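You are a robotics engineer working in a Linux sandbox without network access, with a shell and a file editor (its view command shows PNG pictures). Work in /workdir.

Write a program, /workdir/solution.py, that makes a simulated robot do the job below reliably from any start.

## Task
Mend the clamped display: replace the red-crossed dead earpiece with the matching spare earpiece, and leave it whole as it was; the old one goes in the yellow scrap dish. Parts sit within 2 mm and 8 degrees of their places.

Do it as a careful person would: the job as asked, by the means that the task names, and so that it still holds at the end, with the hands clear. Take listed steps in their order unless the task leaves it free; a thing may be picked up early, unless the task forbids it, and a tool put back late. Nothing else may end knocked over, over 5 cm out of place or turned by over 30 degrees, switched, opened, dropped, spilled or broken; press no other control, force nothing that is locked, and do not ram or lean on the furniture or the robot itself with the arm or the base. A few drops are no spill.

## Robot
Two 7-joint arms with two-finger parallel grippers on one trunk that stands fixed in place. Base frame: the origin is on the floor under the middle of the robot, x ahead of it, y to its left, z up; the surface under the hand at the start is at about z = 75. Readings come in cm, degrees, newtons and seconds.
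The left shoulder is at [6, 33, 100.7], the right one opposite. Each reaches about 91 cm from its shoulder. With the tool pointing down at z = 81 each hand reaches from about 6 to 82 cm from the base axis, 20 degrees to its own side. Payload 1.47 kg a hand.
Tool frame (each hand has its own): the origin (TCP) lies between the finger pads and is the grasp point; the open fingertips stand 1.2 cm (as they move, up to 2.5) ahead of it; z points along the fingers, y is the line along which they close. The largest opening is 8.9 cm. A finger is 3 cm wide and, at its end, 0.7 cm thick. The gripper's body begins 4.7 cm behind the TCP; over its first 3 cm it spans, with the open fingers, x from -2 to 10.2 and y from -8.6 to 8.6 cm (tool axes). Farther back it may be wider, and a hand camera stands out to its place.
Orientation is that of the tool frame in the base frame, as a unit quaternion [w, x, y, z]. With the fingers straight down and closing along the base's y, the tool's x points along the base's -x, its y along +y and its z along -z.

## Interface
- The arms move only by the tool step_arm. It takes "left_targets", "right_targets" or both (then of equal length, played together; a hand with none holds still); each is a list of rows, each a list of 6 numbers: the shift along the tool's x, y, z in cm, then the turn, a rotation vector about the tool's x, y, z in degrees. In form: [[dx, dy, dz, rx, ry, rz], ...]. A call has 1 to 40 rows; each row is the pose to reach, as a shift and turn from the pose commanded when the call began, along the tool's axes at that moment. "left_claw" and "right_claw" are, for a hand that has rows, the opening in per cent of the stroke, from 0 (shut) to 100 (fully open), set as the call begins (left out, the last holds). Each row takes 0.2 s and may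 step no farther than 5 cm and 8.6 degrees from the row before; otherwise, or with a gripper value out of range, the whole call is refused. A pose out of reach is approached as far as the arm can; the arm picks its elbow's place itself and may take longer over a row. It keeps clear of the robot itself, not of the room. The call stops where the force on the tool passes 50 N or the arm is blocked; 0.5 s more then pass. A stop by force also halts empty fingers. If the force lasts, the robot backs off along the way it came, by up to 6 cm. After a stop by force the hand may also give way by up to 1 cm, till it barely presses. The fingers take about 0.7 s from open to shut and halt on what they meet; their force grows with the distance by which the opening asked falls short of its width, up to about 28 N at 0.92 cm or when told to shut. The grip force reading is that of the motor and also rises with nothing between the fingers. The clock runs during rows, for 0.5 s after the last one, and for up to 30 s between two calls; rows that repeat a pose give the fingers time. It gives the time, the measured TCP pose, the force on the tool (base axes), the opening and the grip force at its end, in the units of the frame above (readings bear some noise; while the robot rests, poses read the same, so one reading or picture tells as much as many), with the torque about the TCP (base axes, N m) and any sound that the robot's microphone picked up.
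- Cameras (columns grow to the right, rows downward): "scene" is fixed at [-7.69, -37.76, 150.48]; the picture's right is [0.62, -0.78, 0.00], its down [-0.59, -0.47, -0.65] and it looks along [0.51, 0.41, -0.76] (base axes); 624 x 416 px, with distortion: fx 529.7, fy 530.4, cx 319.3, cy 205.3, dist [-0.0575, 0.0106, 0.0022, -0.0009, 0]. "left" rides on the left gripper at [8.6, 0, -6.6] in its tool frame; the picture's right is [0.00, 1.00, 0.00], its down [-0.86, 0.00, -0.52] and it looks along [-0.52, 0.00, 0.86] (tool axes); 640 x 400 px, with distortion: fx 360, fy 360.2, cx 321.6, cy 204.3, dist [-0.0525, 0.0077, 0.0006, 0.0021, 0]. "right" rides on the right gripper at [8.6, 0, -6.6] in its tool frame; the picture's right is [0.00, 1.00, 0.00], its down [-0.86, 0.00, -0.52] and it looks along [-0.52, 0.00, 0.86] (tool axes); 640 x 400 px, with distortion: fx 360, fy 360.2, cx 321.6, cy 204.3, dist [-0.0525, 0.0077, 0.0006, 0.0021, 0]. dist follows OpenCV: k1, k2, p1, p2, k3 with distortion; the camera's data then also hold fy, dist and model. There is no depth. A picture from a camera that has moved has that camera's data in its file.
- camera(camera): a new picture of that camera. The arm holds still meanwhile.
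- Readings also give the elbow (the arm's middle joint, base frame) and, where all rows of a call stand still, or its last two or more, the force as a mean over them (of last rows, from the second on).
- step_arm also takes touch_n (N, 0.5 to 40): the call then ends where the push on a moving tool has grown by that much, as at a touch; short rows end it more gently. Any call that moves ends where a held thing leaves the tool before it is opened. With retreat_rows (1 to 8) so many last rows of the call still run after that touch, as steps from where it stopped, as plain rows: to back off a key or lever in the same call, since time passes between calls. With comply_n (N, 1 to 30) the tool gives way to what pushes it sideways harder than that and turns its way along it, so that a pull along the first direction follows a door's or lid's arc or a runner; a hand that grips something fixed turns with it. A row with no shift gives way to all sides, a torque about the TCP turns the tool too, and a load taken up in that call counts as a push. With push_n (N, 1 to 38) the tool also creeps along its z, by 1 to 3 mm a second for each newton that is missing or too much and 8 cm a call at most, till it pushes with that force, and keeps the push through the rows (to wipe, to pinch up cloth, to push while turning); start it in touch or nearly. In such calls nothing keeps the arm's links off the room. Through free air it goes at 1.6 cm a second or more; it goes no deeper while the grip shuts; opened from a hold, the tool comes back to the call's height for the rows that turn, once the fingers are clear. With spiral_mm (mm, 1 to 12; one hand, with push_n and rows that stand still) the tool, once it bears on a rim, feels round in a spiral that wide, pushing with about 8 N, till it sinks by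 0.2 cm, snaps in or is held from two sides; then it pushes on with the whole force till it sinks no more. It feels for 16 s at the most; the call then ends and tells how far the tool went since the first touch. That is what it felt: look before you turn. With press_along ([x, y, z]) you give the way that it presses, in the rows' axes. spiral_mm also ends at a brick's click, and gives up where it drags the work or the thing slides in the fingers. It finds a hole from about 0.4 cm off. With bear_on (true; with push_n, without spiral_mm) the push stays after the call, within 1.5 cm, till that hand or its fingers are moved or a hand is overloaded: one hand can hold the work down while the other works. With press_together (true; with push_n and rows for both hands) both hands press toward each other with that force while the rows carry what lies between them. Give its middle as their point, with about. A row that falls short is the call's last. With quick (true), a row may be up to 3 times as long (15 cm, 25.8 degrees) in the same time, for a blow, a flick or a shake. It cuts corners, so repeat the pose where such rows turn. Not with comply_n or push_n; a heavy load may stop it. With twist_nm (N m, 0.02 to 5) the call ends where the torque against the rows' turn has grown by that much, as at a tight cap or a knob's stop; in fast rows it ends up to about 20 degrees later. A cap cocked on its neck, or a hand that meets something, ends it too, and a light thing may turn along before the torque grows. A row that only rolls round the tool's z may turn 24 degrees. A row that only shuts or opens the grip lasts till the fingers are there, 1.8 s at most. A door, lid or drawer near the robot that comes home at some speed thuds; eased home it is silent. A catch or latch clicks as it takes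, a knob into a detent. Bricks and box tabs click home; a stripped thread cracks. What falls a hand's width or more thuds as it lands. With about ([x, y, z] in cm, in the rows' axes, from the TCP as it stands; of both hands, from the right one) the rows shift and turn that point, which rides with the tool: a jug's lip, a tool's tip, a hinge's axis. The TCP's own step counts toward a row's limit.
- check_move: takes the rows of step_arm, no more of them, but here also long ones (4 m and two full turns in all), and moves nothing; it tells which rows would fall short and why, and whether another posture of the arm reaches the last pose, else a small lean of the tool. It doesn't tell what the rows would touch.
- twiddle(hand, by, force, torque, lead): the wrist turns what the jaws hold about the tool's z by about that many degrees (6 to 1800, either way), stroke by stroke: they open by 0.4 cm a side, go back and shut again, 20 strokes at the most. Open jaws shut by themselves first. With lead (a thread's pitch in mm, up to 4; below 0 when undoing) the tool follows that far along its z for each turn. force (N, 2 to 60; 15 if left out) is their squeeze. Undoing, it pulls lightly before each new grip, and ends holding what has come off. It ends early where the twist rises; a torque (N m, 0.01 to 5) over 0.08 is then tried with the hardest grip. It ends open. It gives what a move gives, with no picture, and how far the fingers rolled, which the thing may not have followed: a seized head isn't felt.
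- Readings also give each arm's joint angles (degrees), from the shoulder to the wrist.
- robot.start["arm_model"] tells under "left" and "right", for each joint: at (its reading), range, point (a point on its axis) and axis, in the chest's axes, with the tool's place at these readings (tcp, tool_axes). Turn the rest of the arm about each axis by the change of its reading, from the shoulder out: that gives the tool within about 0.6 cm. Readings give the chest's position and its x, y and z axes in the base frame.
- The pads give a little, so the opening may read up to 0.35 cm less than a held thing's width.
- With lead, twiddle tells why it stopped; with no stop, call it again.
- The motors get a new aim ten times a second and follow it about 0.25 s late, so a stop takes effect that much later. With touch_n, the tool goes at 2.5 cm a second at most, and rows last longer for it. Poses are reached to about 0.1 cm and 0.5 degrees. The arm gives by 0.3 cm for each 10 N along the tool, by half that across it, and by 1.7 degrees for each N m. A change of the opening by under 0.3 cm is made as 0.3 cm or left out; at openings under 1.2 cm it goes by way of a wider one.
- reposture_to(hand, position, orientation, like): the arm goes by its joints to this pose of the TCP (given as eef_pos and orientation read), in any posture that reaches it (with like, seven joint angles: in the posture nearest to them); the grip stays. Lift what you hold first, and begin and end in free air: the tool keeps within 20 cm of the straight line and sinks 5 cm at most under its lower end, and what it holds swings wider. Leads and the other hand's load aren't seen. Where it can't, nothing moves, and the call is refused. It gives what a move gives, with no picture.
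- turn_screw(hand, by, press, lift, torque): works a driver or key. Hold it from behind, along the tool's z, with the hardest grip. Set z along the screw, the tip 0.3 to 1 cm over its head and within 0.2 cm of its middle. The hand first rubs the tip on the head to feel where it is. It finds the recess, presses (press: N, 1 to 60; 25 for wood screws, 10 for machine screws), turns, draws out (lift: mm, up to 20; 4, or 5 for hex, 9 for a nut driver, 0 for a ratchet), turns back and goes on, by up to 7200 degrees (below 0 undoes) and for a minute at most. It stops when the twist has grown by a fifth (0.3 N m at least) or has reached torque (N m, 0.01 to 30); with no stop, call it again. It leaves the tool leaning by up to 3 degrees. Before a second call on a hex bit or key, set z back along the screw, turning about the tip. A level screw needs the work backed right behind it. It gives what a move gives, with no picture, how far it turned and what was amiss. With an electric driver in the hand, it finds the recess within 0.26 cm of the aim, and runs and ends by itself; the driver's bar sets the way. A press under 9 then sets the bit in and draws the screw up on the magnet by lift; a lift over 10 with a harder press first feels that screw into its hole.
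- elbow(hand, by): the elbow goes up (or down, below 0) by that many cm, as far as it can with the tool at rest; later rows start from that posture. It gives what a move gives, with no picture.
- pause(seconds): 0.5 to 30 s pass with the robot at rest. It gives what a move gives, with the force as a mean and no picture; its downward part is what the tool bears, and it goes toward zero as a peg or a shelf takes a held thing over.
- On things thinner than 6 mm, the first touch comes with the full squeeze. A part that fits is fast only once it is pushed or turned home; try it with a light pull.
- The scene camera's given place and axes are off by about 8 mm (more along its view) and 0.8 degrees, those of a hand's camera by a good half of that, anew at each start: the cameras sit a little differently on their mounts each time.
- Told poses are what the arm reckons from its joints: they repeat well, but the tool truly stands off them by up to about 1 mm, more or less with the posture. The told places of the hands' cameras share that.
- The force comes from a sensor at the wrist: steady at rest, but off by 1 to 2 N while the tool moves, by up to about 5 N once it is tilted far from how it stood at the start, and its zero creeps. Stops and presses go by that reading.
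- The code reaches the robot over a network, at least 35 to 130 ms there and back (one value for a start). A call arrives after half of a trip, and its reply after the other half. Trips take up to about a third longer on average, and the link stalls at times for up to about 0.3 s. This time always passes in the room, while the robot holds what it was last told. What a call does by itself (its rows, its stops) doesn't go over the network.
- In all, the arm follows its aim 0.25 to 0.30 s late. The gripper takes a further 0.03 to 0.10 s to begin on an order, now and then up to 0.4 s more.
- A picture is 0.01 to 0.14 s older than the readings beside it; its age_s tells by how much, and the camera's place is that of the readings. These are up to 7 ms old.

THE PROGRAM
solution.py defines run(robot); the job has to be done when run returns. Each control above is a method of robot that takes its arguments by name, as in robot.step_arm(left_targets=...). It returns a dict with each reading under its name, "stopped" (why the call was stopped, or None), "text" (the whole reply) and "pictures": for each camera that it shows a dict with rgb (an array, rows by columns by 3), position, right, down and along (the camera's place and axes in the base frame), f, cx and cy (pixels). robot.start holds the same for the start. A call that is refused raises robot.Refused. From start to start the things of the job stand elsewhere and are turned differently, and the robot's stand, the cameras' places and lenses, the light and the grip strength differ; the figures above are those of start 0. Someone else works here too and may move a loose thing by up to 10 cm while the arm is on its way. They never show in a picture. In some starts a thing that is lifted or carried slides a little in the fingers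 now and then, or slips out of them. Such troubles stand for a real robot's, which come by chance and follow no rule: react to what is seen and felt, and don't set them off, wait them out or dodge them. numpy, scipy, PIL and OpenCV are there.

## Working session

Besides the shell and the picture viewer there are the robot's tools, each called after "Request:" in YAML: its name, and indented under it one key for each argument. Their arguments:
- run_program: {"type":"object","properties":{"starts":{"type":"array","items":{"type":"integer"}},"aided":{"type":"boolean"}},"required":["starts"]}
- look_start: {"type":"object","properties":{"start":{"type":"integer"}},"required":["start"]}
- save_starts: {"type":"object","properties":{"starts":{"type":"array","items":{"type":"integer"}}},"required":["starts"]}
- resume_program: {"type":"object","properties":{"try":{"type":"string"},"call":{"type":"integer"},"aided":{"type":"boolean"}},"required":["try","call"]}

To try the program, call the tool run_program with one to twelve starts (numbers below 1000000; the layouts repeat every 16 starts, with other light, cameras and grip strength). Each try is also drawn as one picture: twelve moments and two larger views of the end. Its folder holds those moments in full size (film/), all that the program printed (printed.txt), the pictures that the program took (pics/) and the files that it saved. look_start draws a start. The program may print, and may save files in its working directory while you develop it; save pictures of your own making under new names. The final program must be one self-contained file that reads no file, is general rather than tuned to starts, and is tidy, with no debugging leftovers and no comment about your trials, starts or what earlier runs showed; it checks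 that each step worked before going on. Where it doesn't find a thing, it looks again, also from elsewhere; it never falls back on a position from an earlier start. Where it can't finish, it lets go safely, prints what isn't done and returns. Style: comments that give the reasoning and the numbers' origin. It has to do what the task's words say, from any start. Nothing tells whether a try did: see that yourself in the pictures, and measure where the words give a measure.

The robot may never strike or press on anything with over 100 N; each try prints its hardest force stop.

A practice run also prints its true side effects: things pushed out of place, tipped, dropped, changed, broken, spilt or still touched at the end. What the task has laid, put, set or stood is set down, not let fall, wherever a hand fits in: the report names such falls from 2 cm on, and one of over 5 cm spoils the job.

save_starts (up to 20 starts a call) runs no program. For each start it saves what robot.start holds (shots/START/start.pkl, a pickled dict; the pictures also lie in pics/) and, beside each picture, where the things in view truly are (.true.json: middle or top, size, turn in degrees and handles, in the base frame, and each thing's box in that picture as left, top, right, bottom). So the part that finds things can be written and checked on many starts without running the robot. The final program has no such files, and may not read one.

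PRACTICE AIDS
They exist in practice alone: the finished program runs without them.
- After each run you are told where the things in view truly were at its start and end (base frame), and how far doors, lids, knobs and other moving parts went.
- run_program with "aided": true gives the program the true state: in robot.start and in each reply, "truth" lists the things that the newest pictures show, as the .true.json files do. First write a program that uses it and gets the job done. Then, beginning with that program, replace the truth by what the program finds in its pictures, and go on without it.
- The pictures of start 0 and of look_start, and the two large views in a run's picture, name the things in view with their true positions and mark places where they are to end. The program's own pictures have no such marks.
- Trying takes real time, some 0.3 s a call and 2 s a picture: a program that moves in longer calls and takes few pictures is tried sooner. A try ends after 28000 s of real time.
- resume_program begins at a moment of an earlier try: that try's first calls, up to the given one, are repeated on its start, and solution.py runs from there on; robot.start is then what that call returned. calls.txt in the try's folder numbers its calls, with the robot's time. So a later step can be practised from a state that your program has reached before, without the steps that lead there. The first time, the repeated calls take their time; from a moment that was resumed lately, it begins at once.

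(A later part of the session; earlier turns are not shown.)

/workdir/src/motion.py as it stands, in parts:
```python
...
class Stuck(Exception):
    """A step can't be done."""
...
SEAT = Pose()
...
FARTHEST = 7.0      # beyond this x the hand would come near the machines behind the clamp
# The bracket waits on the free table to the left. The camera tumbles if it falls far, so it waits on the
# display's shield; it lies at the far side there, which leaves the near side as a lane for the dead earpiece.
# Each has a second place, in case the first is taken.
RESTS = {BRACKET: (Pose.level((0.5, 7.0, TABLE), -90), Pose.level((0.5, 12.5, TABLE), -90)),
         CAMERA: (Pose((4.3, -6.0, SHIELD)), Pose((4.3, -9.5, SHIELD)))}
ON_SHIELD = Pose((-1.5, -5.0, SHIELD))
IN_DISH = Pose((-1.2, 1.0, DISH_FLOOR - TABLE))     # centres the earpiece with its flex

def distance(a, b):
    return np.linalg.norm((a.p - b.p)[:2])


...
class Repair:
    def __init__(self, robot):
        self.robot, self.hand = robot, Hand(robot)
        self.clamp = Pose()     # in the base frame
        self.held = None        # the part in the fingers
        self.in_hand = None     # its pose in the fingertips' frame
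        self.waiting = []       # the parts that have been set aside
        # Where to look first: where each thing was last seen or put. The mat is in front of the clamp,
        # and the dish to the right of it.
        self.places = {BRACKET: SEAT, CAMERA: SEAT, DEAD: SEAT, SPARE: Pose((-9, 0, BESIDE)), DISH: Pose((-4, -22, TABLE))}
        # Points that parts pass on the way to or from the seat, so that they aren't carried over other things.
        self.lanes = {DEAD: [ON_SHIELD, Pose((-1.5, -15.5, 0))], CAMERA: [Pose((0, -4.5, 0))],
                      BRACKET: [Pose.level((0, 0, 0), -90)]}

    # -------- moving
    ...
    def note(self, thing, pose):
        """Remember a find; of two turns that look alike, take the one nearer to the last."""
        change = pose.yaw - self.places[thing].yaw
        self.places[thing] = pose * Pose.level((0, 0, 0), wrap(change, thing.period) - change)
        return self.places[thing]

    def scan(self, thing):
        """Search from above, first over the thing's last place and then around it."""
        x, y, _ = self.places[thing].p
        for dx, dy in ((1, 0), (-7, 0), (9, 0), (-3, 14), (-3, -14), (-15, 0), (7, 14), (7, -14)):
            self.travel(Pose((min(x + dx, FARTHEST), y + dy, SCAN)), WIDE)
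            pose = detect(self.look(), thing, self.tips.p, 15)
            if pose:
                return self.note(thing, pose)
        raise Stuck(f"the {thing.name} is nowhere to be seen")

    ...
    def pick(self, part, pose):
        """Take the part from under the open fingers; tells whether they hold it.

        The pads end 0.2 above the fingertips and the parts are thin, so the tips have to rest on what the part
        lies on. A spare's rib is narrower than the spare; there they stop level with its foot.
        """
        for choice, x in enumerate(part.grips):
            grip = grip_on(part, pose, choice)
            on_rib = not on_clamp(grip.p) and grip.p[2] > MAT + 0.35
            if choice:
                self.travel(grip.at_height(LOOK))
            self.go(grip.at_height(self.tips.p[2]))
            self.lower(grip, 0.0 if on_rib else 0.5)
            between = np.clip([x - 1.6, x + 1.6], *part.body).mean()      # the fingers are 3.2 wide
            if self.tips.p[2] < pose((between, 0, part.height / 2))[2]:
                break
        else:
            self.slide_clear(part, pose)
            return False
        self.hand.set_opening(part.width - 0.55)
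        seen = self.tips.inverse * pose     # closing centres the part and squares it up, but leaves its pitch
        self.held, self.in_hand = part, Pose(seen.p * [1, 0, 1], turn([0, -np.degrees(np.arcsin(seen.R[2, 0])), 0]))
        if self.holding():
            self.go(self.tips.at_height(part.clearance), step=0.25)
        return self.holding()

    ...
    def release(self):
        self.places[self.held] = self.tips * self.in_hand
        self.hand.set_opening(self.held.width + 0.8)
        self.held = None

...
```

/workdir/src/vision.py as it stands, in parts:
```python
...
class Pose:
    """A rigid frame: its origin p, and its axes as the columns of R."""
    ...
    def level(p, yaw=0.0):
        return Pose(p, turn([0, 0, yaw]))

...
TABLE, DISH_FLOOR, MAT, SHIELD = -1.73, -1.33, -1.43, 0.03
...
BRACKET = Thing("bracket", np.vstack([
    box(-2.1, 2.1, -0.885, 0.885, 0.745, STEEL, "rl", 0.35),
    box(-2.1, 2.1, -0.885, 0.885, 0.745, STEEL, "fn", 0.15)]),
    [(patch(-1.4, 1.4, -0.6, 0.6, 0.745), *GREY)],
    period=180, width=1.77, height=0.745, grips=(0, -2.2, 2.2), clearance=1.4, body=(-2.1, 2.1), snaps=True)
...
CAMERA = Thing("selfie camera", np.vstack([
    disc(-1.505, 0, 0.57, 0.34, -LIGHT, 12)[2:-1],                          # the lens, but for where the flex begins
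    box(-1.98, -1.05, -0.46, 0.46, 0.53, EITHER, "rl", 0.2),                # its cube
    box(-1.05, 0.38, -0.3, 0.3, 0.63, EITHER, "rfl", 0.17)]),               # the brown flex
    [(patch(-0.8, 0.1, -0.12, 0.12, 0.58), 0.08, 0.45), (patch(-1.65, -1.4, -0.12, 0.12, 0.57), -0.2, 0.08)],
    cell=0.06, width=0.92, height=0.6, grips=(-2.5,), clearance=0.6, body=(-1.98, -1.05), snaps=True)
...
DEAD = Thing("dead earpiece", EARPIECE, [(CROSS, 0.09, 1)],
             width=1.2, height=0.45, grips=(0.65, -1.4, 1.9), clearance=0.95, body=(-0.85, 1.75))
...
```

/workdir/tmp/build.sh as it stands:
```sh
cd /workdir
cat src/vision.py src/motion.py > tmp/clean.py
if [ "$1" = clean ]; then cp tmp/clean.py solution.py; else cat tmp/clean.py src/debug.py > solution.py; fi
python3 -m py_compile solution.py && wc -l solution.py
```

```bash
cd /workdir; cp src/motion.py tmp/motion_v3.py; cp src/vision.py tmp/vision_v3.py
python3 - <<'E'
s=open('src/motion.py').read()
def rep(a,b):
    global s
    assert s.count(a)==1,(s.count(a),a)
    s=s.replace(a,b)
rep('''# The bracket waits on the free table to the left. The camera tumbles if it falls far, so it waits on the
# display's shield; it lies at the far side there, which leaves the near side as a lane for the dead earpiece.
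# Each has a second place, in case the first is taken.
RESTS = {BRACKET: (Pose.level((0.5, 7.0, TABLE), -90), Pose.level((0.5, 12.5, TABLE), -90)),
         CAMERA: (Pose((4.3, -6.0, SHIELD)), Pose((4.3, -9.5, SHIELD)))}
ON_SHIELD = Pose((-1.5, -5.0, SHIELD))
''','''STRAY = 14.0       # how far a thing may get from where it was left: 10 by someone else's hand, and a bounce
# The bracket waits on the free table to the left. The camera tumbles if it falls far, so it waits on the
# display's shield; it lies at the far side there, which leaves the near side as a lane for the dead earpiece.
# Each has a second place, in case the first is taken.
RESTS = {BRACKET: (Pose((0.5, 6.5, TABLE)), Pose((0.5, 11.0, TABLE))),
         CAMERA: (Pose((4.3, -6.0, SHIELD)), Pose((4.3, -9.5, SHIELD)))}
ON_SHIELD = Pose((-1.5, -5.0, SHIELD))      # on that lane; the dead earpiece waits here if the dish has gone
''')
rep('''        # Points that parts pass on the way to or from the seat, so that they aren't carried over other things.
        self.lanes = {DEAD: [ON_SHIELD, Pose((-1.5, -15.5, 0))], CAMERA: [Pose((0, -4.5, 0))],
                      BRACKET: [Pose.level((0, 0, 0), -90)]}
''','''        self.left_at = {BRACKET: SEAT, CAMERA: SEAT, DEAD: SEAT}     # where each thing last was for certain
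        # Points that parts pass on the way to or from the seat, so that they aren't carried over other things.
        self.lanes = {DEAD: [ON_SHIELD, Pose((-1.5, -15.5, 0))], CAMERA: [Pose((0, -4.5, 0))]}
''')
rep('''        """Search from above, first over the thing's last place and then around it."""
        x, y, _ = self.places[thing].p
''','''        """Search from above, first over where the thing was left and then around it. Far-off finds are lookalikes."""
        x, y, _ = self.left_at.get(thing, self.places[thing]).p
''')
rep('''            if pose:
                return self.note(thing, pose)
        raise Stuck(f"the {thing.name} is nowhere''','''            if pose and distance(pose, self.left_at.setdefault(thing, pose)) < STRAY:
                return self.note(thing, pose)
        raise Stuck(f"the {thing.name} is nowhere''')
rep('''        self.places[self.held] = self.tips * self.in_hand
''','''        self.places[self.held] = self.left_at[self.held] = self.tips * self.in_hand
''')
rep('''        lies on. A spare's rib is narrower than the spare; there they stop level with its foot.
''','''        lies on. A spare's rib is narrower than the spare; there they stop level with its foot. If a finger
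        lands on something higher than half the part, the next grip is tried.
''')
open('src/motion.py','w').write(s)
E
bash tmp/build.sh; ls runs | tail -5; cat tmp/sum.py
```

```text
904 solution.py
027_start47
027_start48
027_start49
027_start50
027_start51
import sys,re,glob
for d in sorted(sum([glob.glob(a) for a in sys.argv[1:]],[])):
    L=open(d+'/log.txt').read().split('\n');ev=[];step=''
    picks=sum('< pick' in l for l in L);pics=sum(l.startswith('    pic') for l in L)
    low=[]
    for i,l in enumerate(L):
        if l.startswith('>>'): step=' '.join(l.split()[1:3])
        if 'left the tool' in l: ev.append(f'[{step}] SLIP '+re.search('<[^>]*>',l)[0])
        elif 'detect' in l and 'None' in l: ev.append(f'[{step}] none {l.split("None")[1].strip()}')
        elif re.search(r'< (pick|press|calibrate).*= False',l): ev.append(f'[{step}] '+l.strip()[:70])
        elif 'out of reach' in l or 'blocked' in l or 'short' in l: ev.append(f'[{step}] '+l.strip()[-120:])
        elif re.search('heard: (?!pop|snap)',l): ev.append(f'[{step}] '+l[l.index('heard'):][:40])
        elif 'detect' in l:
            s=float(re.findall(r'\[([\d.]+)',l)[0])
            if s<.9: low.append(f'{l.split()[1][:3]}{s}')
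        elif l.startswith('    share') and float(l.split()[1])<.8: low.append('m'+step[-4:]+l.split()[1])
    seats=[]
    for k in ('spare','selfie','bracket'):
        m=[l for l in L if l.startswith('  < measure '+k)]
        if m: seats.append(re.search('<([^<>]*) y',m[-1][4:])[1])
    grips=[re.search('in_hand <([^ ]*)',l)[1].split(',')[0] for l in L if 'check_grip' in l]
    print(d.split('/')[-1],'picks',picks,'pics',pics,'seats',seats,'grips',grips,'low',low,open(d+'/printed.txt').read().strip()[-200:].replace('The earpiece is replaced.','OK'))
    for e in ev[:8]: print('      ',e)
```

Request:
run_program:
  starts: [100,101,102,103,104,105,106,107,108,109,110,111]

```text
start 100: the program ran to its end; ended at 233 s after 177 calls; force stops 0; side effects: none; picture: runs/028_start100/film.png
truly, at the start (base frame, cm): matching spare earpiece middle [32.7, -1.1, 76.2], turned -86.0 degrees; earpiece bracket middle [43.2, -3.0, 77.1], turned -90.0 degrees; red-crossed dead earpiece middle [44.4, -4.0, 76.9], turned -90.0 degrees; yellow scrap dish top [33.3, -26.5, 75.4], turned -111.0 degrees; test button middle [54.5, 17.5, 77.3], slid to -0.0 (shut 0.0, open 0.2); glue brush middle [52.0, 8.8, 75.4], turned -90.0 degrees; broad spare earpiece middle [32.2, 4.5, 76.2], turned -86.0 degrees; speaker tester middle [57.5, 20.5, 76.3], turned -90.0 degrees; curing button middle [57.0, -29.0, 81.3], slid to -0.0 (shut 0.0, open 0.2); charging pad middle [59.5, 8.2, 75.5], turned -90.0 degrees; heat dial middle [55.3, 31.4, 77.9], turned to 0.0 degrees (shut 0.0, open 180.0); logic board middle [53.5, -1.0, 75.1], turned -86.0 degrees; yellow scrap dish middle [33.3, -26.5, 75.8], turned -111.0 degrees; red spares mat middle [32.7, -3.0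, 75.5], turned -86.0 degrees; cleaner lid middle [63.3, -8.5, 86.7], turned to -0.0 degrees (shut 0.0, open 105.0); glue pot lid middle [53.8, -15.3, 76.6], turned -90.0 degrees
truly, at the end (base frame, cm): matching spare earpiece middle [44.4, -4.0, 76.9], turned -90.0 degrees; earpiece bracket middle [43.2, -3.0, 77.1], turned -90.0 degrees; red-crossed dead earpiece middle [33.4, -26.5, 75.6], turned -110.0 degrees; narrow spare earpiece middle [33.1, -6.2, 76.2], turned -86.0 degrees; red spares mat middle [32.7, -3.0, 75.5], turned -86.0 degrees; logic board middle [53.5, -1.0, 75.1], turned -86.0 degrees; logic board middle [53.5, -8.5, 75.1], turned -95.0 degrees; cleaner lid middle [63.3, -8.5, 86.7], turned to -0.0 degrees (shut 0.0, open 105.0); broad spare earpiece middle [32.2, 4.5, 76.2], turned -86.0 degrees; glue pot lid middle [53.8, -15.3, 76.6], turned -90.0 degrees; glue brush middle [52.0, 8.8, 75.4], turned -90.0 degrees; cleaner start button middle [57.6, -13.5, 78.3], slid to -0.0 (shut 0.0, open 0.2); ultraviolet glue pot middle [53.8, -15.3, 75.9], turned -90.0 degrees; ultrasonic cleaner middle [63.5, -8.5, 80.7], turned -90.0 degrees; charging pad middle [59.5, 8.2, 75.5], turned -90.0 degrees; test button middle [54.5, 17.5, 77.3], slid to -0.0 (shut 0.0, open 0.2)
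truly, parts that move: test button slides from 0 (shut) to 2 (open) mm: -0 at the start, -0 to -0 on the way, -0 at the end; curing button slides from 0 (shut) to 2 (open) mm: -0 at the start, -0 to -0 on the way, -0 at the end; heat dial turns from 0 (shut) to 180 (open) degrees: 0 at the start, 0 to 0 on the way, 0 at the end; cleaner lid turns from 0 (shut) to 105 (open) degrees: -0 at the start, -0 to -0 on the way, -0 at the end; cleaner start button slides from 0 (shut) to 2 (open) mm: -0 at the start, -0 to -0 on the way, -0 at the end; curing drawer slides from 0 (shut) to 150 (open) mm: 0 at the start, 0 to 0 on the way, 0 at the end
The earpiece is replaced.

start 101: the program ran to its end; ended at 238 s after 175 calls; force stops 0; side effects: none; picture: runs/028_start101/film.png
truly, at the start (base frame, cm): matching spare earpiece middle [32.8, -13.6, 76.2], turned -96.0 degrees; earpiece bracket middle [43.2, -13.0, 77.1], turned -90.0 degrees; red-crossed dead earpiece middle [44.4, -14.0, 76.9], turned -90.0 degrees; yellow scrap dish top [42.1, -42.3, 75.4], turned -68.0 degrees; test button middle [54.5, 7.5, 77.3], slid to -0.0 (shut 0.0, open 0.2); glue brush middle [52.0, -1.2, 75.4], turned -90.0 degrees; speaker tester middle [57.5, 10.5, 76.3], turned -90.0 degrees; charging pad middle [59.5, -1.8, 75.5], turned -90.0 degrees; broad spare earpiece middle [33.2, -7.9, 76.2], turned -96.0 degrees; logic board middle [53.5, -11.0, 75.1], turned -86.0 degrees; cleaner lid middle [63.3, -18.5, 86.7], turned to -0.0 degrees (shut 0.0, open 105.0); heat dial middle [55.3, 21.4, 77.9], turned to 0.0 degrees (shut 0.0, open 180.0); logic board middle [53.5, -18.5, 75.1], turned -95.0 degrees; red spares mat middle [32.4, -15.4, 75.5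], turned -96.0 degrees; curing button middle [57.0, -39.0, 81.3], slid to -0.0 (shut 0.0, open 0.2); ultrasonic cleaner middle [63.5, -18.5, 80.7], turned -90.0 degrees
truly, at the end (base frame, cm): matching spare earpiece middle [44.5, -14.0, 76.9], turned -90.0 degrees; earpiece bracket middle [43.2, -13.0, 77.1], turned -90.0 degrees; red-crossed dead earpiece middle [42.1, -42.2, 75.6], turned -67.0 degrees; yellow scrap dish top [42.1, -42.3, 75.4], turned -68.0 degrees; broad spare earpiece middle [33.2, -7.9, 76.2], turned -96.0 degrees; logic board middle [53.5, -11.0, 75.1], turned -86.0 degrees; red spares mat middle [32.4, -15.4, 75.5], turned -96.0 degrees; narrow spare earpiece middle [32.3, -18.7, 76.2], turned -96.0 degrees; logic board middle [53.5, -18.5, 75.1], turned -95.0 degrees; cleaner lid middle [63.3, -18.5, 86.7], turned to -0.0 degrees (shut 0.0, open 105.0); glue pot lid middle [53.8, -25.3, 76.6], turned -90.0 degrees; cleaner start button middle [57.6, -23.5, 78.3], slid to -0.0 (shut 0.0, open 0.2); glue brush middle [52.0, -1.2, 75.4], turned -90.0 degrees; ultraviolet glue pot middle [53.8, -25.3, 75.9], turned -90.0 degrees; ultrasonic cleaner middle [63.5, -18.5, 80.7], turned -90.0 degrees; charging pad middle [59.5, -1.8, 75.5], turned -90.0 degrees
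truly, parts that move: test button slides from 0 (shut) to 2 (open) mm: -0 at the start, -0 to -0 on the way, -0 at the end; cleaner lid turns from 0 (shut) to 105 (open) degrees: -0 at the start, -0 to -0 on the way, -0 at the end; heat dial turns from 0 (shut) to 180 (open) degrees: 0 at the start, 0 to 0 on the way, 0 at the end; curing button slides from 0 (shut) to 2 (open) mm: -0 at the start, -0 to -0 on the way, -0 at the end; heating plate switch turns from -9 (shut) to 9 (open) degrees: -9 at the start, -9 to -9 on the way, -9 at the end; curing drawer slides from 0 (shut) to 150 (open) mm: 0 at the start, 0 to 0 on the way, 0 at the end; cleaner start button slides from 0 (shut) to 2 (open) mm: -0 at the start, -0 to -0 on the way, -0 at the end
The earpiece is replaced.

start 102: the program ran to its end; ended at 237 s after 182 calls; force stops 0; side effects: none; picture: runs/028_start102/film.png
truly, at the start (base frame, cm): matching spare earpiece middle [42.3, 0.4, 76.2], turned -85.0 degrees; earpiece bracket middle [53.2, -3.0, 77.1], turned -90.0 degrees; red-crossed dead earpiece middle [54.4, -4.0, 76.9], turned -90.0 degrees; yellow scrap dish top [53.6, -27.6, 75.4], turned -124.0 degrees; broad spare earpiece middle [41.7, 6.0, 76.2], turned -85.0 degrees; yellow scrap dish middle [53.6, -27.6, 75.8], turned -124.0 degrees; narrow spare earpiece middle [42.8, -4.7, 76.2], turned -85.0 degrees; red spares mat middle [42.3, -1.4, 75.5], turned -85.0 degrees; curing button middle [67.0, -29.0, 81.3], slid to -0.0 (shut 0.0, open 0.2); glue pot lid middle [63.8, -15.3, 76.6], turned -90.0 degrees; ultraviolet glue pot middle [63.8, -15.3, 75.9], turned -90.0 degrees; cleaner start button middle [67.6, -13.5, 78.3], slid to -0.0 (shut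 0.0, open 0.2); cleaner lid middle [73.3, -8.5, 86.7], turned to -0.0 degrees (shut 0.0, open 105.0); logic board middle [63.5, -8.5, 75.1], turned -95.0 degrees; curing drawer middle [70.4, -25.5, 76.5], slid to 0.0 (shut 0.0, open 15.0); glue brush middle [62.0, 8.8, 75.4], turned -90.0 degrees
truly, at the end (base frame, cm): matching spare earpiece middle [54.4, -4.0, 76.9], turned -90.0 degrees; earpiece bracket middle [53.2, -3.0, 77.1], turned -90.0 degrees; red-crossed dead earpiece middle [53.6, -27.7, 75.6], turned -125.0 degrees; yellow scrap dish top [53.6, -27.6, 75.4], turned -124.0 degrees; narrow spare earpiece middle [42.8, -4.7, 76.2], turned -85.0 degrees; logic board middle [63.5, -1.0, 75.1], turned -86.0 degrees; red spares mat middle [42.3, -1.4, 75.5], turned -85.0 degrees; logic board middle [63.5, -8.5, 75.1], turned -95.0 degrees; cleaner lid middle [73.3, -8.5, 86.7], turned to -0.0 degrees (shut 0.0, open 105.0); broad spare earpiece middle [41.7, 6.0, 76.2], turned -85.0 degrees; glue pot lid middle [63.8, -15.3, 76.6], turned -90.0 degrees; glue brush middle [62.0, 8.8, 75.4], turned -90.0 degrees; cleaner start button middle [67.6, -13.5, 78.3], slid to -0.0 (shut 0.0, open 0.2); ultraviolet glue pot middle [63.8, -15.3, 75.9], turned -90.0 degrees; ultrasonic cleaner middle [73.5, -8.5, 80.7], turned -90.0 degrees; charging pad middle [69.5, 8.2, 75.5], turned -90.0 degrees
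truly, parts that move: curing button slides from 0 (shut) to 2 (open) mm: -0 at the start, -0 to -0 on the way, -0 at the end; cleaner start button slides from 0 (shut) to 2 (open) mm: -0 at the start, -0 to -0 on the way, -0 at the end; cleaner lid turns from 0 (shut) to 105 (open) degrees: -0 at the start, -0 to -0 on the way, -0 at the end; curing drawer slides from 0 (shut) to 150 (open) mm: 0 at the start, 0 to 0 on the way, 0 at the end; test button slides from 0 (shut) to 2 (open) mm: -0 at the start, -0 to -0 on the way, -0 at the end; heat dial turns from 0 (shut) to 180 (open) degrees: 0 at the start, 0 to 0 on the way, 0 at the end
The earpiece is replaced.

start 103: the program ran to its end; ended at 235 s after 184 calls; force stops 0; side effects: none; picture: runs/028_start103/film.png
truly, at the start (base frame, cm): matching spare earpiece middle [44.0, -0.3, 76.2], turned -92.0 degrees; earpiece bracket middle [53.2, -3.0, 77.1], turned -90.0 degrees; red-crossed dead earpiece middle [54.4, -4.0, 76.9], turned -90.0 degrees; yellow scrap dish top [53.8, -24.0, 75.4], turned -58.0 degrees; yellow scrap dish middle [53.8, -24.0, 75.8], turned -58.0 degrees; curing button middle [67.0, -29.0, 81.3], slid to -0.0 (shut 0.0, open 0.2); broad spare earpiece middle [44.1, 5.4, 76.2], turned -92.0 degrees; glue pot lid middle [63.8, -15.3, 76.6], turned -90.0 degrees; ultraviolet glue pot middle [63.8, -15.3, 75.9], turned -90.0 degrees; red spares mat middle [43.8, -2.1, 75.5], turned -92.0 degrees; curing drawer middle [70.4, -25.5, 76.5], slid to 0.0 (shut 0.0, open 15.0); narrow spare earpiece middle [43.9, -5.4, 76.2], turned -92.0 degrees; cleaner start button middle [67.6, -13.5, 78.3], slid to -0.0 (shut 0.0, open 0.2); curing box middle [73.5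, -25.5, 78.1], turned -90.0 degrees; cleaner lid middle [73.3, -8.5, 86.7], turned to -0.0 degrees (shut 0.0, open 105.0); yellow microfibre cloth middle [69.8, -41.2, 75.1], its own corners [[61.6, -33.3, 75.1], [61.9, -49.0, 75.1], [77.6, -49.0, 75.1], [77.3, -33.2, 75.1]], 100% lying open
truly, at the end (base frame, cm): matching spare earpiece middle [54.4, -4.0, 76.9], turned -90.0 degrees; earpiece bracket middle [53.2, -3.0, 77.1], turned -90.0 degrees; red-crossed dead earpiece middle [53.8, -24.0, 75.6], turned -58.0 degrees; yellow scrap dish top [53.8, -24.0, 75.4], turned -58.0 degrees; narrow spare earpiece middle [43.9, -5.4, 76.2], turned -92.0 degrees; red spares mat middle [43.8, -2.1, 75.5], turned -92.0 degrees; logic board middle [63.5, -1.0, 75.1], turned -86.0 degrees; broad spare earpiece middle [44.1, 5.4, 76.2], turned -92.0 degrees; logic board middle [63.5, -8.5, 75.1], turned -95.0 degrees; cleaner lid middle [73.3, -8.5, 86.7], turned to -0.0 degrees (shut 0.0, open 105.0); glue pot lid middle [63.8, -15.3, 76.6], turned -90.0 degrees; glue brush middle [62.0, 8.8, 75.4], turned -90.0 degrees; cleaner start button middle [67.6, -13.5, 78.3], slid to -0.0 (shut 0.0, open 0.2); ultraviolet glue pot middle [63.8, -15.3, 75.9], turned -90.0 degrees; ultrasonic cleaner middle [73.5, -8.5, 80.7], turned -90.0 degrees; charging pad middle [69.5, 8.2, 75.5], turned -90.0 degrees
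truly, parts that move: curing button slides from 0 (shut) to 2 (open) mm: -0 at the start, -0 to -0 on the way, -0 at the end; curing drawer slides from 0 (shut) to 150 (open) mm: 0 at the start, 0 to 0 on the way, 0 at the end; cleaner start button slides from 0 (shut) to 2 (open) mm: -0 at the start, -0 to -0 on the way, -0 at the end; cleaner lid turns from 0 (shut) to 105 (open) degrees: -0 at the start, -0 to -0 on the way, -0 at the end; test button slides from 0 (shut) to 2 (open) mm: -0 at the start, -0 to -0 on the way, -0 at the end
The earpiece is replaced.

start 104: the program ran to its end; ended at 234 s after 175 calls; force stops 0; side effects: none; picture: runs/028_start104/film.png
truly, at the start (base frame, cm): matching spare earpiece middle [42.2, -5.1, 76.2], turned -91.0 degrees; selfie camera middle [52.4, -3.0, 77.0], turned -90.0 degrees; earpiece bracket middle [53.2, -3.0, 77.1], turned -90.0 degrees; red-crossed dead earpiece middle [54.4, -4.0, 76.9], turned -90.0 degrees; yellow scrap dish top [55.0, -22.8, 75.4], turned -90.0 degrees; curing button middle [67.0, -29.0, 81.3], slid to -0.0 (shut 0.0, open 0.2); yellow scrap dish middle [55.0, -22.8, 75.8], turned -90.0 degrees; broad spare earpiece middle [42.2, 0.5, 76.2], turned -91.0 degrees; narrow spare earpiece middle [42.2, -10.2, 76.2], turned -91.0 degrees; glue pot lid middle [63.8, -15.3, 76.6], turned -90.0 degrees; curing drawer middle [70.4, -25.5, 76.5], slid to 0.0 (shut 0.0, open 15.0); yellow microfibre cloth middle [69.8, -41.2, 75.1], its own corners [[61.6, -33.3, 75.1], [61.9, -49.0, 75.1], [77.6, -49.0, 75.1], [77.3, -33.2, 75.1]], 100% lying open; ultraviolet glue pot middle [63.8, -15.3, 75.9], turned -90.0 degrees; curing box middle [73.5, -25.5, 78.1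], turned -90.0 degrees; red spares mat middle [42.1, -7.0, 75.5], turned -91.0 degrees; new screen middle [33.7, -60.7, 75.1], turned 180.0 degrees
truly, at the end (base frame, cm): matching spare earpiece middle [54.4, -4.0, 76.9], turned -90.0 degrees; earpiece bracket middle [53.2, -3.0, 77.1], turned -90.0 degrees; red-crossed dead earpiece middle [54.9, -22.9, 75.6], turned -90.0 degrees; yellow scrap dish top [55.0, -22.8, 75.4], turned -90.0 degrees; broad spare earpiece middle [42.2, 0.5, 76.2], turned -91.0 degrees; logic board middle [63.5, -1.0, 75.1], turned -86.0 degrees; red spares mat middle [42.1, -7.0, 75.5], turned -91.0 degrees; logic board middle [63.5, -8.5, 75.1], turned -95.0 degrees; narrow spare earpiece middle [42.2, -10.2, 76.2], turned -91.0 degrees; cleaner lid middle [73.3, -8.5, 86.7], turned to -0.0 degrees (shut 0.0, open 105.0); glue pot lid middle [63.8, -15.3, 76.6], turned -90.0 degrees; glue brush middle [62.0, 8.8, 75.4], turned -90.0 degrees; cleaner start button middle [67.6, -13.5, 78.3], slid to -0.0 (shut 0.0, open 0.2); ultraviolet glue pot middle [63.8, -15.3, 75.9], turned -90.0 degrees; ultrasonic cleaner middle [73.5, -8.5, 80.7], turned -90.0 degrees; charging pad middle [69.5, 8.2, 75.5], turned -90.0 degrees
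truly, parts that move: curing button slides from 0 (shut) to 2 (open) mm: -0 at the start, -0 to -0 on the way, -0 at the end; curing drawer slides from 0 (shut) to 150 (open) mm: 0 at the start, 0 to 0 on the way, 0 at the end; cleaner lid turns from 0 (shut) to 105 (open) degrees: -0 at the start, -0 to -0 on the way, -0 at the end; cleaner start button slides from 0 (shut) to 2 (open) mm: -0 at the start, -0 to -0 on the way, -0 at the end; test button slides from 0 (shut) to 2 (open) mm: -0 at the start, -0 to -0 on the way, -0 at the end; heat dial turns from 0 (shut) to 180 (open) degrees: 0 at the start, 0 to 0 on the way, 0 at the end
The earpiece is replaced.

start 105: the program ran to its end; ended at 241 s after 182 calls; force stops 0; side effects: none; picture: runs/028_start105/film.png
truly, at the start (base frame, cm): matching spare earpiece middle [37.2, 1.6, 76.2], turned -93.0 degrees; earpiece bracket middle [48.2, -3.0, 77.1], turned -90.0 degrees; red-crossed dead earpiece middle [49.4, -4.0, 76.9], turned -90.0 degrees; yellow scrap dish top [50.1, -25.6, 75.4], turned -65.0 degrees; broad spare earpiece middle [37.4, 7.2, 76.2], turned -93.0 degrees; test button middle [59.5, 17.5, 77.3], slid to -0.0 (shut 0.0, open 0.2); glue brush middle [57.0, 8.8, 75.4], turned -90.0 degrees; yellow scrap dish middle [50.1, -25.6, 75.8], turned -65.0 degrees; red spares mat middle [37.0, -0.3, 75.5], turned -93.0 degrees; curing button middle [62.0, -29.0, 81.3], slid to -0.0 (shut 0.0, open 0.2); speaker tester middle [62.5, 20.5, 76.3], turned -90.0 degrees; narrow spare earpiece middle [37.0, -3.5, 76.2], turned -93.0 degrees; heat dial middle [60.3, 31.4, 77.9], turned to 0.0 degrees (shut 0.0, open 180.0); glue pot lid middle [58.8, -15.3, 76.6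], turned -90.0 degrees; charging pad middle [64.5, 8.2, 75.5], turned -90.0 degrees; logic board middle [58.5, -1.0, 75.1], turned -86.0 degrees
truly, at the end (base frame, cm): matching spare earpiece middle [49.4, -4.0, 76.9], turned -90.0 degrees; earpiece bracket middle [48.2, -3.0, 77.1], turned -90.0 degrees; red-crossed dead earpiece middle [50.1, -25.7, 75.6], turned -64.0 degrees; yellow scrap dish top [50.1, -25.6, 75.4], turned -65.0 degrees; narrow spare earpiece middle [37.0, -3.5, 76.2], turned -93.0 degrees; logic board middle [58.5, -1.0, 75.1], turned -86.0 degrees; red spares mat middle [37.0, -0.3, 75.5], turned -93.0 degrees; logic board middle [58.5, -8.5, 75.1], turned -95.0 degrees; cleaner lid middle [68.3, -8.5, 86.7], turned to -0.0 degrees (shut 0.0, open 105.0); broad spare earpiece middle [37.4, 7.2, 76.2], turned -93.0 degrees; glue pot lid middle [58.8, -15.3, 76.6], turned -90.0 degrees; glue brush middle [57.0, 8.8, 75.4], turned -90.0 degrees; cleaner start button middle [62.6, -13.5, 78.3], slid to -0.0 (shut 0.0, open 0.2); ultraviolet glue pot middle [58.8, -15.3, 75.9], turned -90.0 degrees; ultrasonic cleaner middle [68.5, -8.5, 80.7], turned -90.0 degrees; charging pad middle [64.5, 8.2, 75.5], turned -90.0 degrees
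truly, parts that move: test button slides from 0 (shut) to 2 (open) mm: -0 at the start, -0 to -0 on the way, -0 at the end; curing button slides from 0 (shut) to 2 (open) mm: -0 at the start, -0 to -0 on the way, -0 at the end; heat dial turns from 0 (shut) to 180 (open) degrees: 0 at the start, 0 to 0 on the way, 0 at the end; cleaner start button slides from 0 (shut) to 2 (open) mm: -0 at the start, -0 to -0 on the way, -0 at the end; cleaner lid turns from 0 (shut) to 105 (open) degrees: -0 at the start, -0 to -0 on the way, -0 at the end; curing drawer slides from 0 (shut) to 150 (open) mm: 0 at the start, 0 to 0 on the way, 0 at the end
The earpiece is replaced.

start 106: the program ran to its end; ended at 263 s after 187 calls; force stops 0; side effects: none; picture: runs/028_start106/film.png
truly, at the start (base frame, cm): matching spare earpiece middle [32.9, -9.3, 76.2], turned -91.0 degrees; earpiece bracket middle [43.2, -8.0, 77.1], turned -90.0 degrees; red-crossed dead earpiece middle [44.4, -9.0, 76.9], turned -90.0 degrees; yellow scrap dish top [38.6, -29.1, 75.4], turned -65.0 degrees; curing button middle [57.0, -34.0, 81.3], slid to -0.0 (shut 0.0, open 0.2); test button middle [54.5, 12.5, 77.3], slid to -0.0 (shut 0.0, open 0.2); glue brush middle [52.0, 3.8, 75.4], turned -90.0 degrees; yellow scrap dish middle [38.6, -29.1, 75.8], turned -65.0 degrees; curing drawer middle [60.4, -30.5, 76.5], slid to 0.0 (shut 0.0, open 15.0); cleaner lid middle [63.3, -13.5, 86.7], turned to -0.0 degrees (shut 0.0, open 105.0); charging pad middle [59.5, 3.2, 75.5], turned -90.0 degrees; curing box middle [63.5, -30.5, 78.1], turned -90.0 degrees; logic board middle [53.5, -6.0, 75.1], turned -86.0 degrees; broad spare earpiece middle [32.8, -3.6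, 76.2], turned -91.0 degrees; speaker tester middle [57.5, 15.5, 76.3], turned -90.0 degrees; yellow microfibre cloth middle [59.8, -46.2, 75.1], its own corners [[51.6, -38.3, 75.1], [51.9, -54.0, 75.1], [67.6, -53.9, 75.1], [67.3, -38.2, 75.1]], 100% lying open
truly, at the end (base frame, cm): matching spare earpiece middle [44.4, -9.0, 76.9], turned -90.0 degrees; earpiece bracket middle [43.2, -8.0, 77.1], turned -90.0 degrees; red-crossed dead earpiece middle [38.6, -29.1, 75.6], turned -64.0 degrees; yellow scrap dish top [38.6, -29.1, 75.4], turned -65.0 degrees; broad spare earpiece middle [32.8, -3.6, 76.2], turned -91.0 degrees; logic board middle [53.5, -6.0, 75.1], turned -86.0 degrees; red spares mat middle [32.7, -11.1, 75.5], turned -91.0 degrees; narrow spare earpiece middle [32.9, -14.4, 76.2], turned -91.0 degrees; logic board middle [53.5, -13.5, 75.1], turned -95.0 degrees; cleaner lid middle [63.3, -13.5, 86.7], turned to -0.0 degrees (shut 0.0, open 105.0); glue pot lid middle [53.8, -20.3, 76.6], turned -90.0 degrees; glue brush middle [52.0, 3.8, 75.4], turned -90.0 degrees; cleaner start button middle [57.6, -18.5, 78.3], slid to -0.0 (shut 0.0, open 0.2); ultraviolet glue pot middle [53.8, -20.3, 75.9], turned -90.0 degrees; ultrasonic cleaner middle [63.5, -13.5, 80.7], turned -90.0 degrees; charging pad middle [59.5, 3.2, 75.5], turned -90.0 degrees
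truly, parts that move: curing button slides from 0 (shut) to 2 (open) mm: -0 at the start, -0 to -0 on the way, -0 at the end; test button slides from 0 (shut) to 2 (open) mm: -0 at the start, -0 to -0 on the way, -0 at the end; curing drawer slides from 0 (shut) to 150 (open) mm: 0 at the start, 0 to 0 on the way, 0 at the end; cleaner lid turns from 0 (shut) to 105 (open) degrees: -0 at the start, -0 to -0 on the way, -0 at the end; cleaner start button slides from 0 (shut) to 2 (open) mm: -0 at the start, -0 to -0 on the way, -0 at the end; heat dial turns from 0 (shut) to 180 (open) degrees: 0 at the start, 0 to 0 on the way, 0 at the end
The earpiece is replaced.

start 107: the program ran to its end; ended at 234 s after 181 calls; force stops 0; side effects: none; picture: runs/028_start107/film.png
truly, at the start (base frame, cm): matching spare earpiece middle [52.2, -2.9, 76.2], turned -92.0 degrees; selfie camera middle [62.4, -3.0, 77.0], turned -90.0 degrees; earpiece bracket middle [63.2, -3.0, 77.1], turned -90.0 degrees; red-crossed dead earpiece middle [64.4, -4.0, 76.9], turned -90.0 degrees; yellow scrap dish top [54.2, -21.7, 75.4], turned -76.0 degrees; yellow scrap dish middle [54.2, -21.7, 75.8], turned -76.0 degrees; broad spare earpiece middle [52.3, 2.8, 76.2], turned -92.0 degrees; narrow spare earpiece middle [52.1, -8.0, 76.2], turned -92.0 degrees; red spares mat middle [52.0, -4.7, 75.5], turned -92.0 degrees; curing button middle [77.0, -29.0, 81.3], slid to -0.0 (shut 0.0, open 0.2); glue pot lid middle [73.8, -15.3, 76.6], turned -90.0 degrees; ultraviolet glue pot middle [73.8, -15.3, 75.9], turned -90.0 degrees; cleaner start button middle [77.6, -13.5, 78.3], slid to -0.0 (shut 0.0, open 0.2); glue brush middle [72.0, 8.8, 75.4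], turned -90.0 degrees; logic board middle [73.5, -8.5, 75.1], turned -95.0 degrees; test button middle [74.5, 17.5, 77.3], slid to -0.0 (shut 0.0, open 0.2)
truly, at the end (base frame, cm): matching spare earpiece middle [64.4, -4.0, 76.9], turned -90.0 degrees; earpiece bracket middle [63.2, -3.0, 77.1], turned -90.0 degrees; red-crossed dead earpiece middle [54.4, -21.6, 75.6], turned -75.0 degrees; yellow scrap dish top [54.2, -21.7, 75.4], turned -76.0 degrees; logic board middle [73.5, -1.0, 75.1], turned -86.0 degrees; narrow spare earpiece middle [52.1, -8.0, 76.2], turned -92.0 degrees; broad spare earpiece middle [52.3, 2.8, 76.2], turned -92.0 degrees; red spares mat middle [52.0, -4.7, 75.5], turned -92.0 degrees; logic board middle [73.5, -8.5, 75.1], turned -95.0 degrees; cleaner lid middle [83.3, -8.5, 86.7], turned to -0.0 degrees (shut 0.0, open 105.0); glue pot lid middle [73.8, -15.3, 76.6], turned -90.0 degrees; cleaner start button middle [77.6, -13.5, 78.3], slid to -0.0 (shut 0.0, open 0.2); glue brush middle [72.0, 8.8, 75.4], turned -90.0 degrees; ultraviolet glue pot middle [73.8, -15.3, 75.9], turned -90.0 degrees; ultrasonic cleaner middle [83.5, -8.5, 80.7], turned -90.0 degrees; charging pad middle [79.5, 8.2, 75.5], turned -90.0 degrees
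truly, parts that move: curing button slides from 0 (shut) to 2 (open) mm: -0 at the start, -0 to -0 on the way, -0 at the end; cleaner start button slides from 0 (shut) to 2 (open) mm: -0 at the start, -0 to -0 on the way, -0 at the end; test button slides from 0 (shut) to 2 (open) mm: -0 at the start, -0 to -0 on the way, -0 at the end; curing drawer slides from 0 (shut) to 150 (open) mm: 0 at the start, 0 to 0 on the way, 0 at the end; cleaner lid turns from 0 (shut) to 105 (open) degrees: -0 at the start, -0 to -0 on the way, -0 at the end
The earpiece is replaced.

start 108: the program ran to its end; ended at 240 s after 182 calls; force stops 0; side effects: none; picture: runs/028_start108/film.png
truly, at the start (base frame, cm): matching spare earpiece middle [38.5, -5.0, 76.2], turned -95.0 degrees; earpiece bracket middle [48.2, -3.0, 77.1], turned -90.0 degrees; red-crossed dead earpiece middle [49.4, -4.0, 76.9], turned -90.0 degrees; yellow scrap dish top [36.3, -25.5, 75.4], turned -92.0 degrees; curing button middle [62.0, -29.0, 81.3], slid to -0.0 (shut 0.0, open 0.2); yellow scrap dish middle [36.3, -25.5, 75.8], turned -92.0 degrees; broad spare earpiece middle [38.8, 0.7, 76.2], turned -95.0 degrees; red spares mat middle [38.2, -6.8, 75.5], turned -95.0 degrees; glue pot lid middle [58.8, -15.3, 76.6], turned -90.0 degrees; narrow spare earpiece middle [38.2, -10.1, 76.2], turned -95.0 degrees; curing drawer middle [65.4, -25.5, 76.5], slid to 0.0 (shut 0.0, open 15.0); ultraviolet glue pot middle [58.8, -15.3, 75.9], turned -90.0 degrees; curing box middle [68.5, -25.5, 78.1], turned -90.0 degrees; glue brush middle [57.0, 8.8, 75.4], turned -90.0 degrees; cleaner start button middle [62.6, -13.5, 78.3], slid to -0.0 (shut 0.0, open 0.2);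 test button middle [59.5, 17.5, 77.3], slid to -0.0 (shut 0.0, open 0.2)
truly, at the end (base frame, cm): matching spare earpiece middle [49.5, -4.0, 76.9], turned -90.0 degrees; earpiece bracket middle [48.2, -3.0, 77.1], turned -90.0 degrees; red-crossed dead earpiece middle [36.5, -25.5, 75.6], turned -92.0 degrees; yellow scrap dish top [36.3, -25.5, 75.4], turned -92.0 degrees; broad spare earpiece middle [38.8, 0.7, 76.2], turned -95.0 degrees; red spares mat middle [38.2, -6.8, 75.5], turned -95.0 degrees; logic board middle [58.5, -1.0, 75.1], turned -86.0 degrees; narrow spare earpiece middle [38.2, -10.1, 76.2], turned -95.0 degrees; logic board middle [58.5, -8.5, 75.1], turned -95.0 degrees; cleaner lid middle [68.3, -8.5, 86.7], turned to -0.0 degrees (shut 0.0, open 105.0); glue pot lid middle [58.8, -15.3, 76.6], turned -90.0 degrees; cleaner start button middle [62.6, -13.5, 78.3], slid to -0.0 (shut 0.0, open 0.2); glue brush middle [57.0, 8.8, 75.4], turned -90.0 degrees; ultraviolet glue pot middle [58.8, -15.3, 75.9], turned -90.0 degrees; ultrasonic cleaner middle [68.5, -8.5, 80.7], turned -90.0 degrees; charging pad middle [64.5, 8.2, 75.5], turned -90.0 degrees
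truly, parts that move: curing button slides from 0 (shut) to 2 (open) mm: -0 at the start, -0 to -0 on the way, -0 at the end; curing drawer slides from 0 (shut) to 150 (open) mm: 0 at the start, 0 to 0 on the way, 0 at the end; cleaner start button slides from 0 (shut) to 2 (open) mm: -0 at the start, -0 to -0 on the way, -0 at the end; test button slides from 0 (shut) to 2 (open) mm: -0 at the start, -0 to -0 on the way, -0 at the end; cleaner lid turns from 0 (shut) to 105 (open) degrees: -0 at the start, -0 to -0 on the way, -0 at the end; heat dial turns from 0 (shut) to 180 (open) degrees: 0 at the start, 0 to 0 on the way, 0 at the end
The earpiece is replaced.

start 109: the program ran to its end; ended at 270 s after 193 calls; force stops 0; side effects: none; picture: runs/028_start109/film.png
truly, at the start (base frame, cm): matching spare earpiece middle [33.2, -6.8, 76.2], turned -91.0 degrees; earpiece bracket middle [43.2, -8.0, 77.1], turned -90.0 degrees; red-crossed dead earpiece middle [44.4, -9.0, 76.9], turned -90.0 degrees; yellow scrap dish top [36.8, -32.2, 75.4], turned -76.0 degrees; cleaner lid middle [63.3, -13.5, 86.7], turned to -0.0 degrees (shut 0.0, open 105.0); glue brush middle [52.0, 3.8, 75.4], turned -90.0 degrees; test button middle [54.5, 12.5, 77.3], slid to -0.0 (shut 0.0, open 0.2); charging pad middle [59.5, 3.2, 75.5], turned -90.0 degrees; logic board middle [53.5, -6.0, 75.1], turned -86.0 degrees; speaker tester middle [57.5, 15.5, 76.3], turned -90.0 degrees; ultrasonic cleaner middle [63.5, -13.5, 80.7], turned -90.0 degrees; broad spare earpiece middle [33.1, -1.2, 76.2], turned -91.0 degrees; logic board middle [53.5, -13.5, 75.1], turned -95.0 degrees; yellow scrap dish middle [36.8, -32.2, 75.8], turned -76.0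 degrees; curing button middle [57.0, -34.0, 81.3], slid to -0.0 (shut 0.0, open 0.2); cleaner start button middle [57.6, -18.5, 78.3], slid to -0.0 (shut 0.0, open 0.2)
truly, at the end (base frame, cm): matching spare earpiece middle [44.4, -9.0, 76.9], turned -90.0 degrees; earpiece bracket middle [43.2, -8.0, 77.1], turned -90.0 degrees; red-crossed dead earpiece middle [36.5, -32.0, 75.6], turned -82.0 degrees; yellow scrap dish top [36.8, -32.2, 75.4], turned -76.0 degrees; narrow spare earpiece middle [33.2, -11.9, 76.2], turned -91.0 degrees; red spares mat middle [33.0, -8.7, 75.5], turned -91.0 degrees; logic board middle [53.5, -6.0, 75.1], turned -86.0 degrees; broad spare earpiece middle [33.1, -1.2, 76.2], turned -91.0 degrees; logic board middle [53.5, -13.5, 75.1], turned -95.0 degrees; cleaner lid middle [63.3, -13.5, 86.7], turned to -0.0 degrees (shut 0.0, open 105.0); glue pot lid middle [53.8, -20.3, 76.6], turned -90.0 degrees; glue brush middle [52.0, 3.8, 75.4], turned -90.0 degrees; cleaner start button middle [57.6, -18.5, 78.3], slid to -0.0 (shut 0.0, open 0.2); ultraviolet glue pot middle [53.8, -20.3, 75.9], turned -90.0 degrees; ultrasonic cleaner middle [63.5, -13.5, 80.7], turned -90.0 degrees; charging pad middle [59.5, 3.2, 75.5], turned -90.0 degrees
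truly, parts that move: cleaner lid turns from 0 (shut) to 105 (open) degrees: -0 at the start, -0 to -0 on the way, -0 at the end; test button slides from 0 (shut) to 2 (open) mm: -0 at the start, -0 to -0 on the way, -0 at the end; curing button slides from 0 (shut) to 2 (open) mm: -0 at the start, -0 to -0 on the way, -0 at the end; cleaner start button slides from 0 (shut) to 2 (open) mm: -0 at the start, -0 to -0 on the way, -0 at the end; heat dial turns from 0 (shut) to 180 (open) degrees: 0 at the start, 0 to 0 on the way, 0 at the end; curing drawer slides from 0 (shut) to 150 (open) mm: 0 at the start, 0 to 0 on the way, 0 at the end
The earpiece is replaced.

start 110: the program ran to its end; ended at 245 s after 176 calls; force stops 0; side effects: none; picture: runs/028_start110/film.png
truly, at the start (base frame, cm): matching spare earpiece middle [37.2, -2.0, 76.2], turned -93.0 degrees; earpiece bracket middle [48.2, -3.0, 77.1], turned -90.0 degrees; red-crossed dead earpiece middle [49.4, -4.0, 76.9], turned -90.0 degrees; yellow scrap dish top [41.1, -31.0, 75.4], turned -97.0 degrees; yellow scrap dish middle [41.1, -31.0, 75.8], turned -97.0 degrees; broad spare earpiece middle [37.4, 3.7, 76.2], turned -93.0 degrees; curing button middle [62.0, -29.0, 81.3], slid to -0.0 (shut 0.0, open 0.2); test button middle [59.5, 17.5, 77.3], slid to -0.0 (shut 0.0, open 0.2); glue brush middle [57.0, 8.8, 75.4], turned -90.0 degrees; red spares mat middle [37.0, -3.8, 75.5], turned -93.0 degrees; narrow spare earpiece middle [37.0, -7.1, 76.2], turned -93.0 degrees; logic board middle [58.5, -1.0, 75.1], turned -86.0 degrees; speaker tester middle [62.5, 20.5, 76.3], turned -90.0 degrees; charging pad middle [64.5, 8.2, 75.5], turned -90.0 degrees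; cleaner lid middle [68.3, -8.5, 86.7], turned to -0.0 degrees (shut 0.0, open 105.0); heat dial middle [60.3, 31.4, 77.9], turned to 0.0 degrees (shut 0.0, open 180.0)
truly, at the end (base frame, cm): matching spare earpiece middle [49.4, -4.0, 76.9], turned -90.0 degrees; earpiece bracket middle [48.2, -3.0, 77.1], turned -90.0 degrees; red-crossed dead earpiece middle [41.2, -30.9, 75.6], turned -97.0 degrees; yellow scrap dish top [41.1, -31.0, 75.4], turned -97.0 degrees; narrow spare earpiece middle [37.0, -7.1, 76.2], turned -93.0 degrees; logic board middle [58.5, -1.0, 75.1], turned -86.0 degrees; red spares mat middle [37.0, -3.8, 75.5], turned -93.0 degrees; broad spare earpiece middle [37.4, 3.7, 76.2], turned -93.0 degrees; logic board middle [58.5, -8.5, 75.1], turned -95.0 degrees; cleaner lid middle [68.3, -8.5, 86.7], turned to -0.0 degrees (shut 0.0, open 105.0); glue pot lid middle [58.8, -15.3, 76.6], turned -90.0 degrees; cleaner start button middle [62.6, -13.5, 78.3], slid to -0.0 (shut 0.0, open 0.2); glue brush middle [57.0, 8.8, 75.4], turned -90.0 degrees; ultraviolet glue pot middle [58.8, -15.3, 75.9], turned -90.0 degrees; ultrasonic cleaner middle [68.5, -8.5, 80.7], turned -90.0 degrees; charging pad middle [64.5, 8.2, 75.5], turned -90.0 degrees
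truly, parts that move: curing button slides from 0 (shut) to 2 (open) mm: -0 at the start, -0 to -0 on the way, -0 at the end; test button slides from 0 (shut) to 2 (open) mm: -0 at the start, -0 to -0 on the way, -0 at the end; cleaner lid turns from 0 (shut) to 105 (open) degrees: -0 at the start, -0 to -0 on the way, -0 at the end; heat dial turns from 0 (shut) to 180 (open) degrees: 0 at the start, 0 to 0 on the way, 0 at the end; curing drawer slides from 0 (shut) to 150 (open) mm: 0 at the start, 0 to 0 on the way, 0 at the end; cleaner start button slides from 0 (shut) to 2 (open) mm: -0 at the start, -0 to -0 on the way, -0 at the end
The earpiece is replaced.

start 111: the program ran to its end; ended at 273 s after 199 calls; force stops 0; side effects: none; picture: runs/028_start111/film.png
truly, at the start (base frame, cm): matching spare earpiece middle [37.0, -4.9, 76.2], turned -88.0 degrees; earpiece bracket middle [48.2, -3.0, 77.1], turned -90.0 degrees; red-crossed dead earpiece middle [49.4, -4.0, 76.9], turned -90.0 degrees; yellow scrap dish top [39.1, -28.8, 75.4], turned -97.0 degrees; broad spare earpiece middle [36.6, 0.8, 76.2], turned -88.0 degrees; yellow scrap dish middle [39.1, -28.8, 75.8], turned -97.0 degrees; curing button middle [62.0, -29.0, 81.3], slid to -0.0 (shut 0.0, open 0.2); narrow spare earpiece middle [37.2, -10.0, 76.2], turned -88.0 degrees; red spares mat middle [36.9, -6.7, 75.5], turned -88.0 degrees; glue brush middle [57.0, 8.8, 75.4], turned -90.0 degrees; test button middle [59.5, 17.5, 77.3], slid to -0.0 (shut 0.0, open 0.2); glue pot lid middle [58.8, -15.3, 76.6], turned -90.0 degrees; logic board middle [58.5, -1.0, 75.1], turned -86.0 degrees; ultraviolet glue pot middle [58.8, -15.3, 75.9], turned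 -90.0 degrees; cleaner lid middle [68.3, -8.5, 86.7], turned to -0.0 degrees (shut 0.0, open 105.0); cleaner start button middle [62.6, -13.5, 78.3], slid to -0.0 (shut 0.0, open 0.2)
truly, at the end (base frame, cm): matching spare earpiece middle [49.4, -4.0, 76.9], turned -90.0 degrees; earpiece bracket middle [48.2, -3.0, 77.1], turned -90.0 degrees; red-crossed dead earpiece middle [39.1, -28.8, 75.6], turned -97.0 degrees; yellow scrap dish top [39.1, -28.8, 75.4], turned -97.0 degrees; logic board middle [58.5, -1.0, 75.1], turned -86.0 degrees; broad spare earpiece middle [36.6, 0.8, 76.2], turned -88.0 degrees; logic board middle [58.5, -8.5, 75.1], turned -95.0 degrees; red spares mat middle [36.9, -6.7, 75.5], turned -88.0 degrees; narrow spare earpiece middle [37.2, -10.0, 76.2], turned -88.0 degrees; cleaner lid middle [68.3, -8.5, 86.7], turned to -0.0 degrees (shut 0.0, open 105.0); glue pot lid middle [58.8, -15.3, 76.6], turned -90.0 degrees; cleaner start button middle [62.6, -13.5, 78.3], slid to -0.0 (shut 0.0, open 0.2); glue brush middle [57.0, 8.8, 75.4], turned -90.0 degrees; ultraviolet glue pot middle [58.8, -15.3, 75.9], turned -90.0 degrees; ultrasonic cleaner middle [68.5, -8.5, 80.7], turned -90.0 degrees; charging pad middle [64.5, 8.2, 75.5], turned -90.0 degrees
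truly, parts that move: curing button slides from 0 (shut) to 2 (open) mm: -0 at the start, -0 to -0 on the way, -0 at the end; test button slides from 0 (shut) to 2 (open) mm: -0 at the start, -0 to -0 on the way, -0 at the end; cleaner lid turns from 0 (shut) to 105 (open) degrees: -0 at the start, -0 to -0 on the way, -0 at the end; cleaner start button slides from 0 (shut) to 2 (open) mm: -0 at the start, -0 to -0 on the way, -0 at the end; heat dial turns from 0 (shut) to 180 (open) degrees: 0 at the start, 0 to 0 on the way, 0 at the end; heating plate switch turns from -9 (shut) to 9 (open) degrees: -9 at the start, -9 to -9 on the way, -9 at the end; curing drawer slides from 0 (shut) to 150 (open) mm: 0 at the start, 0 to 0 on the way, 0 at the end
The earpiece is replaced.
```

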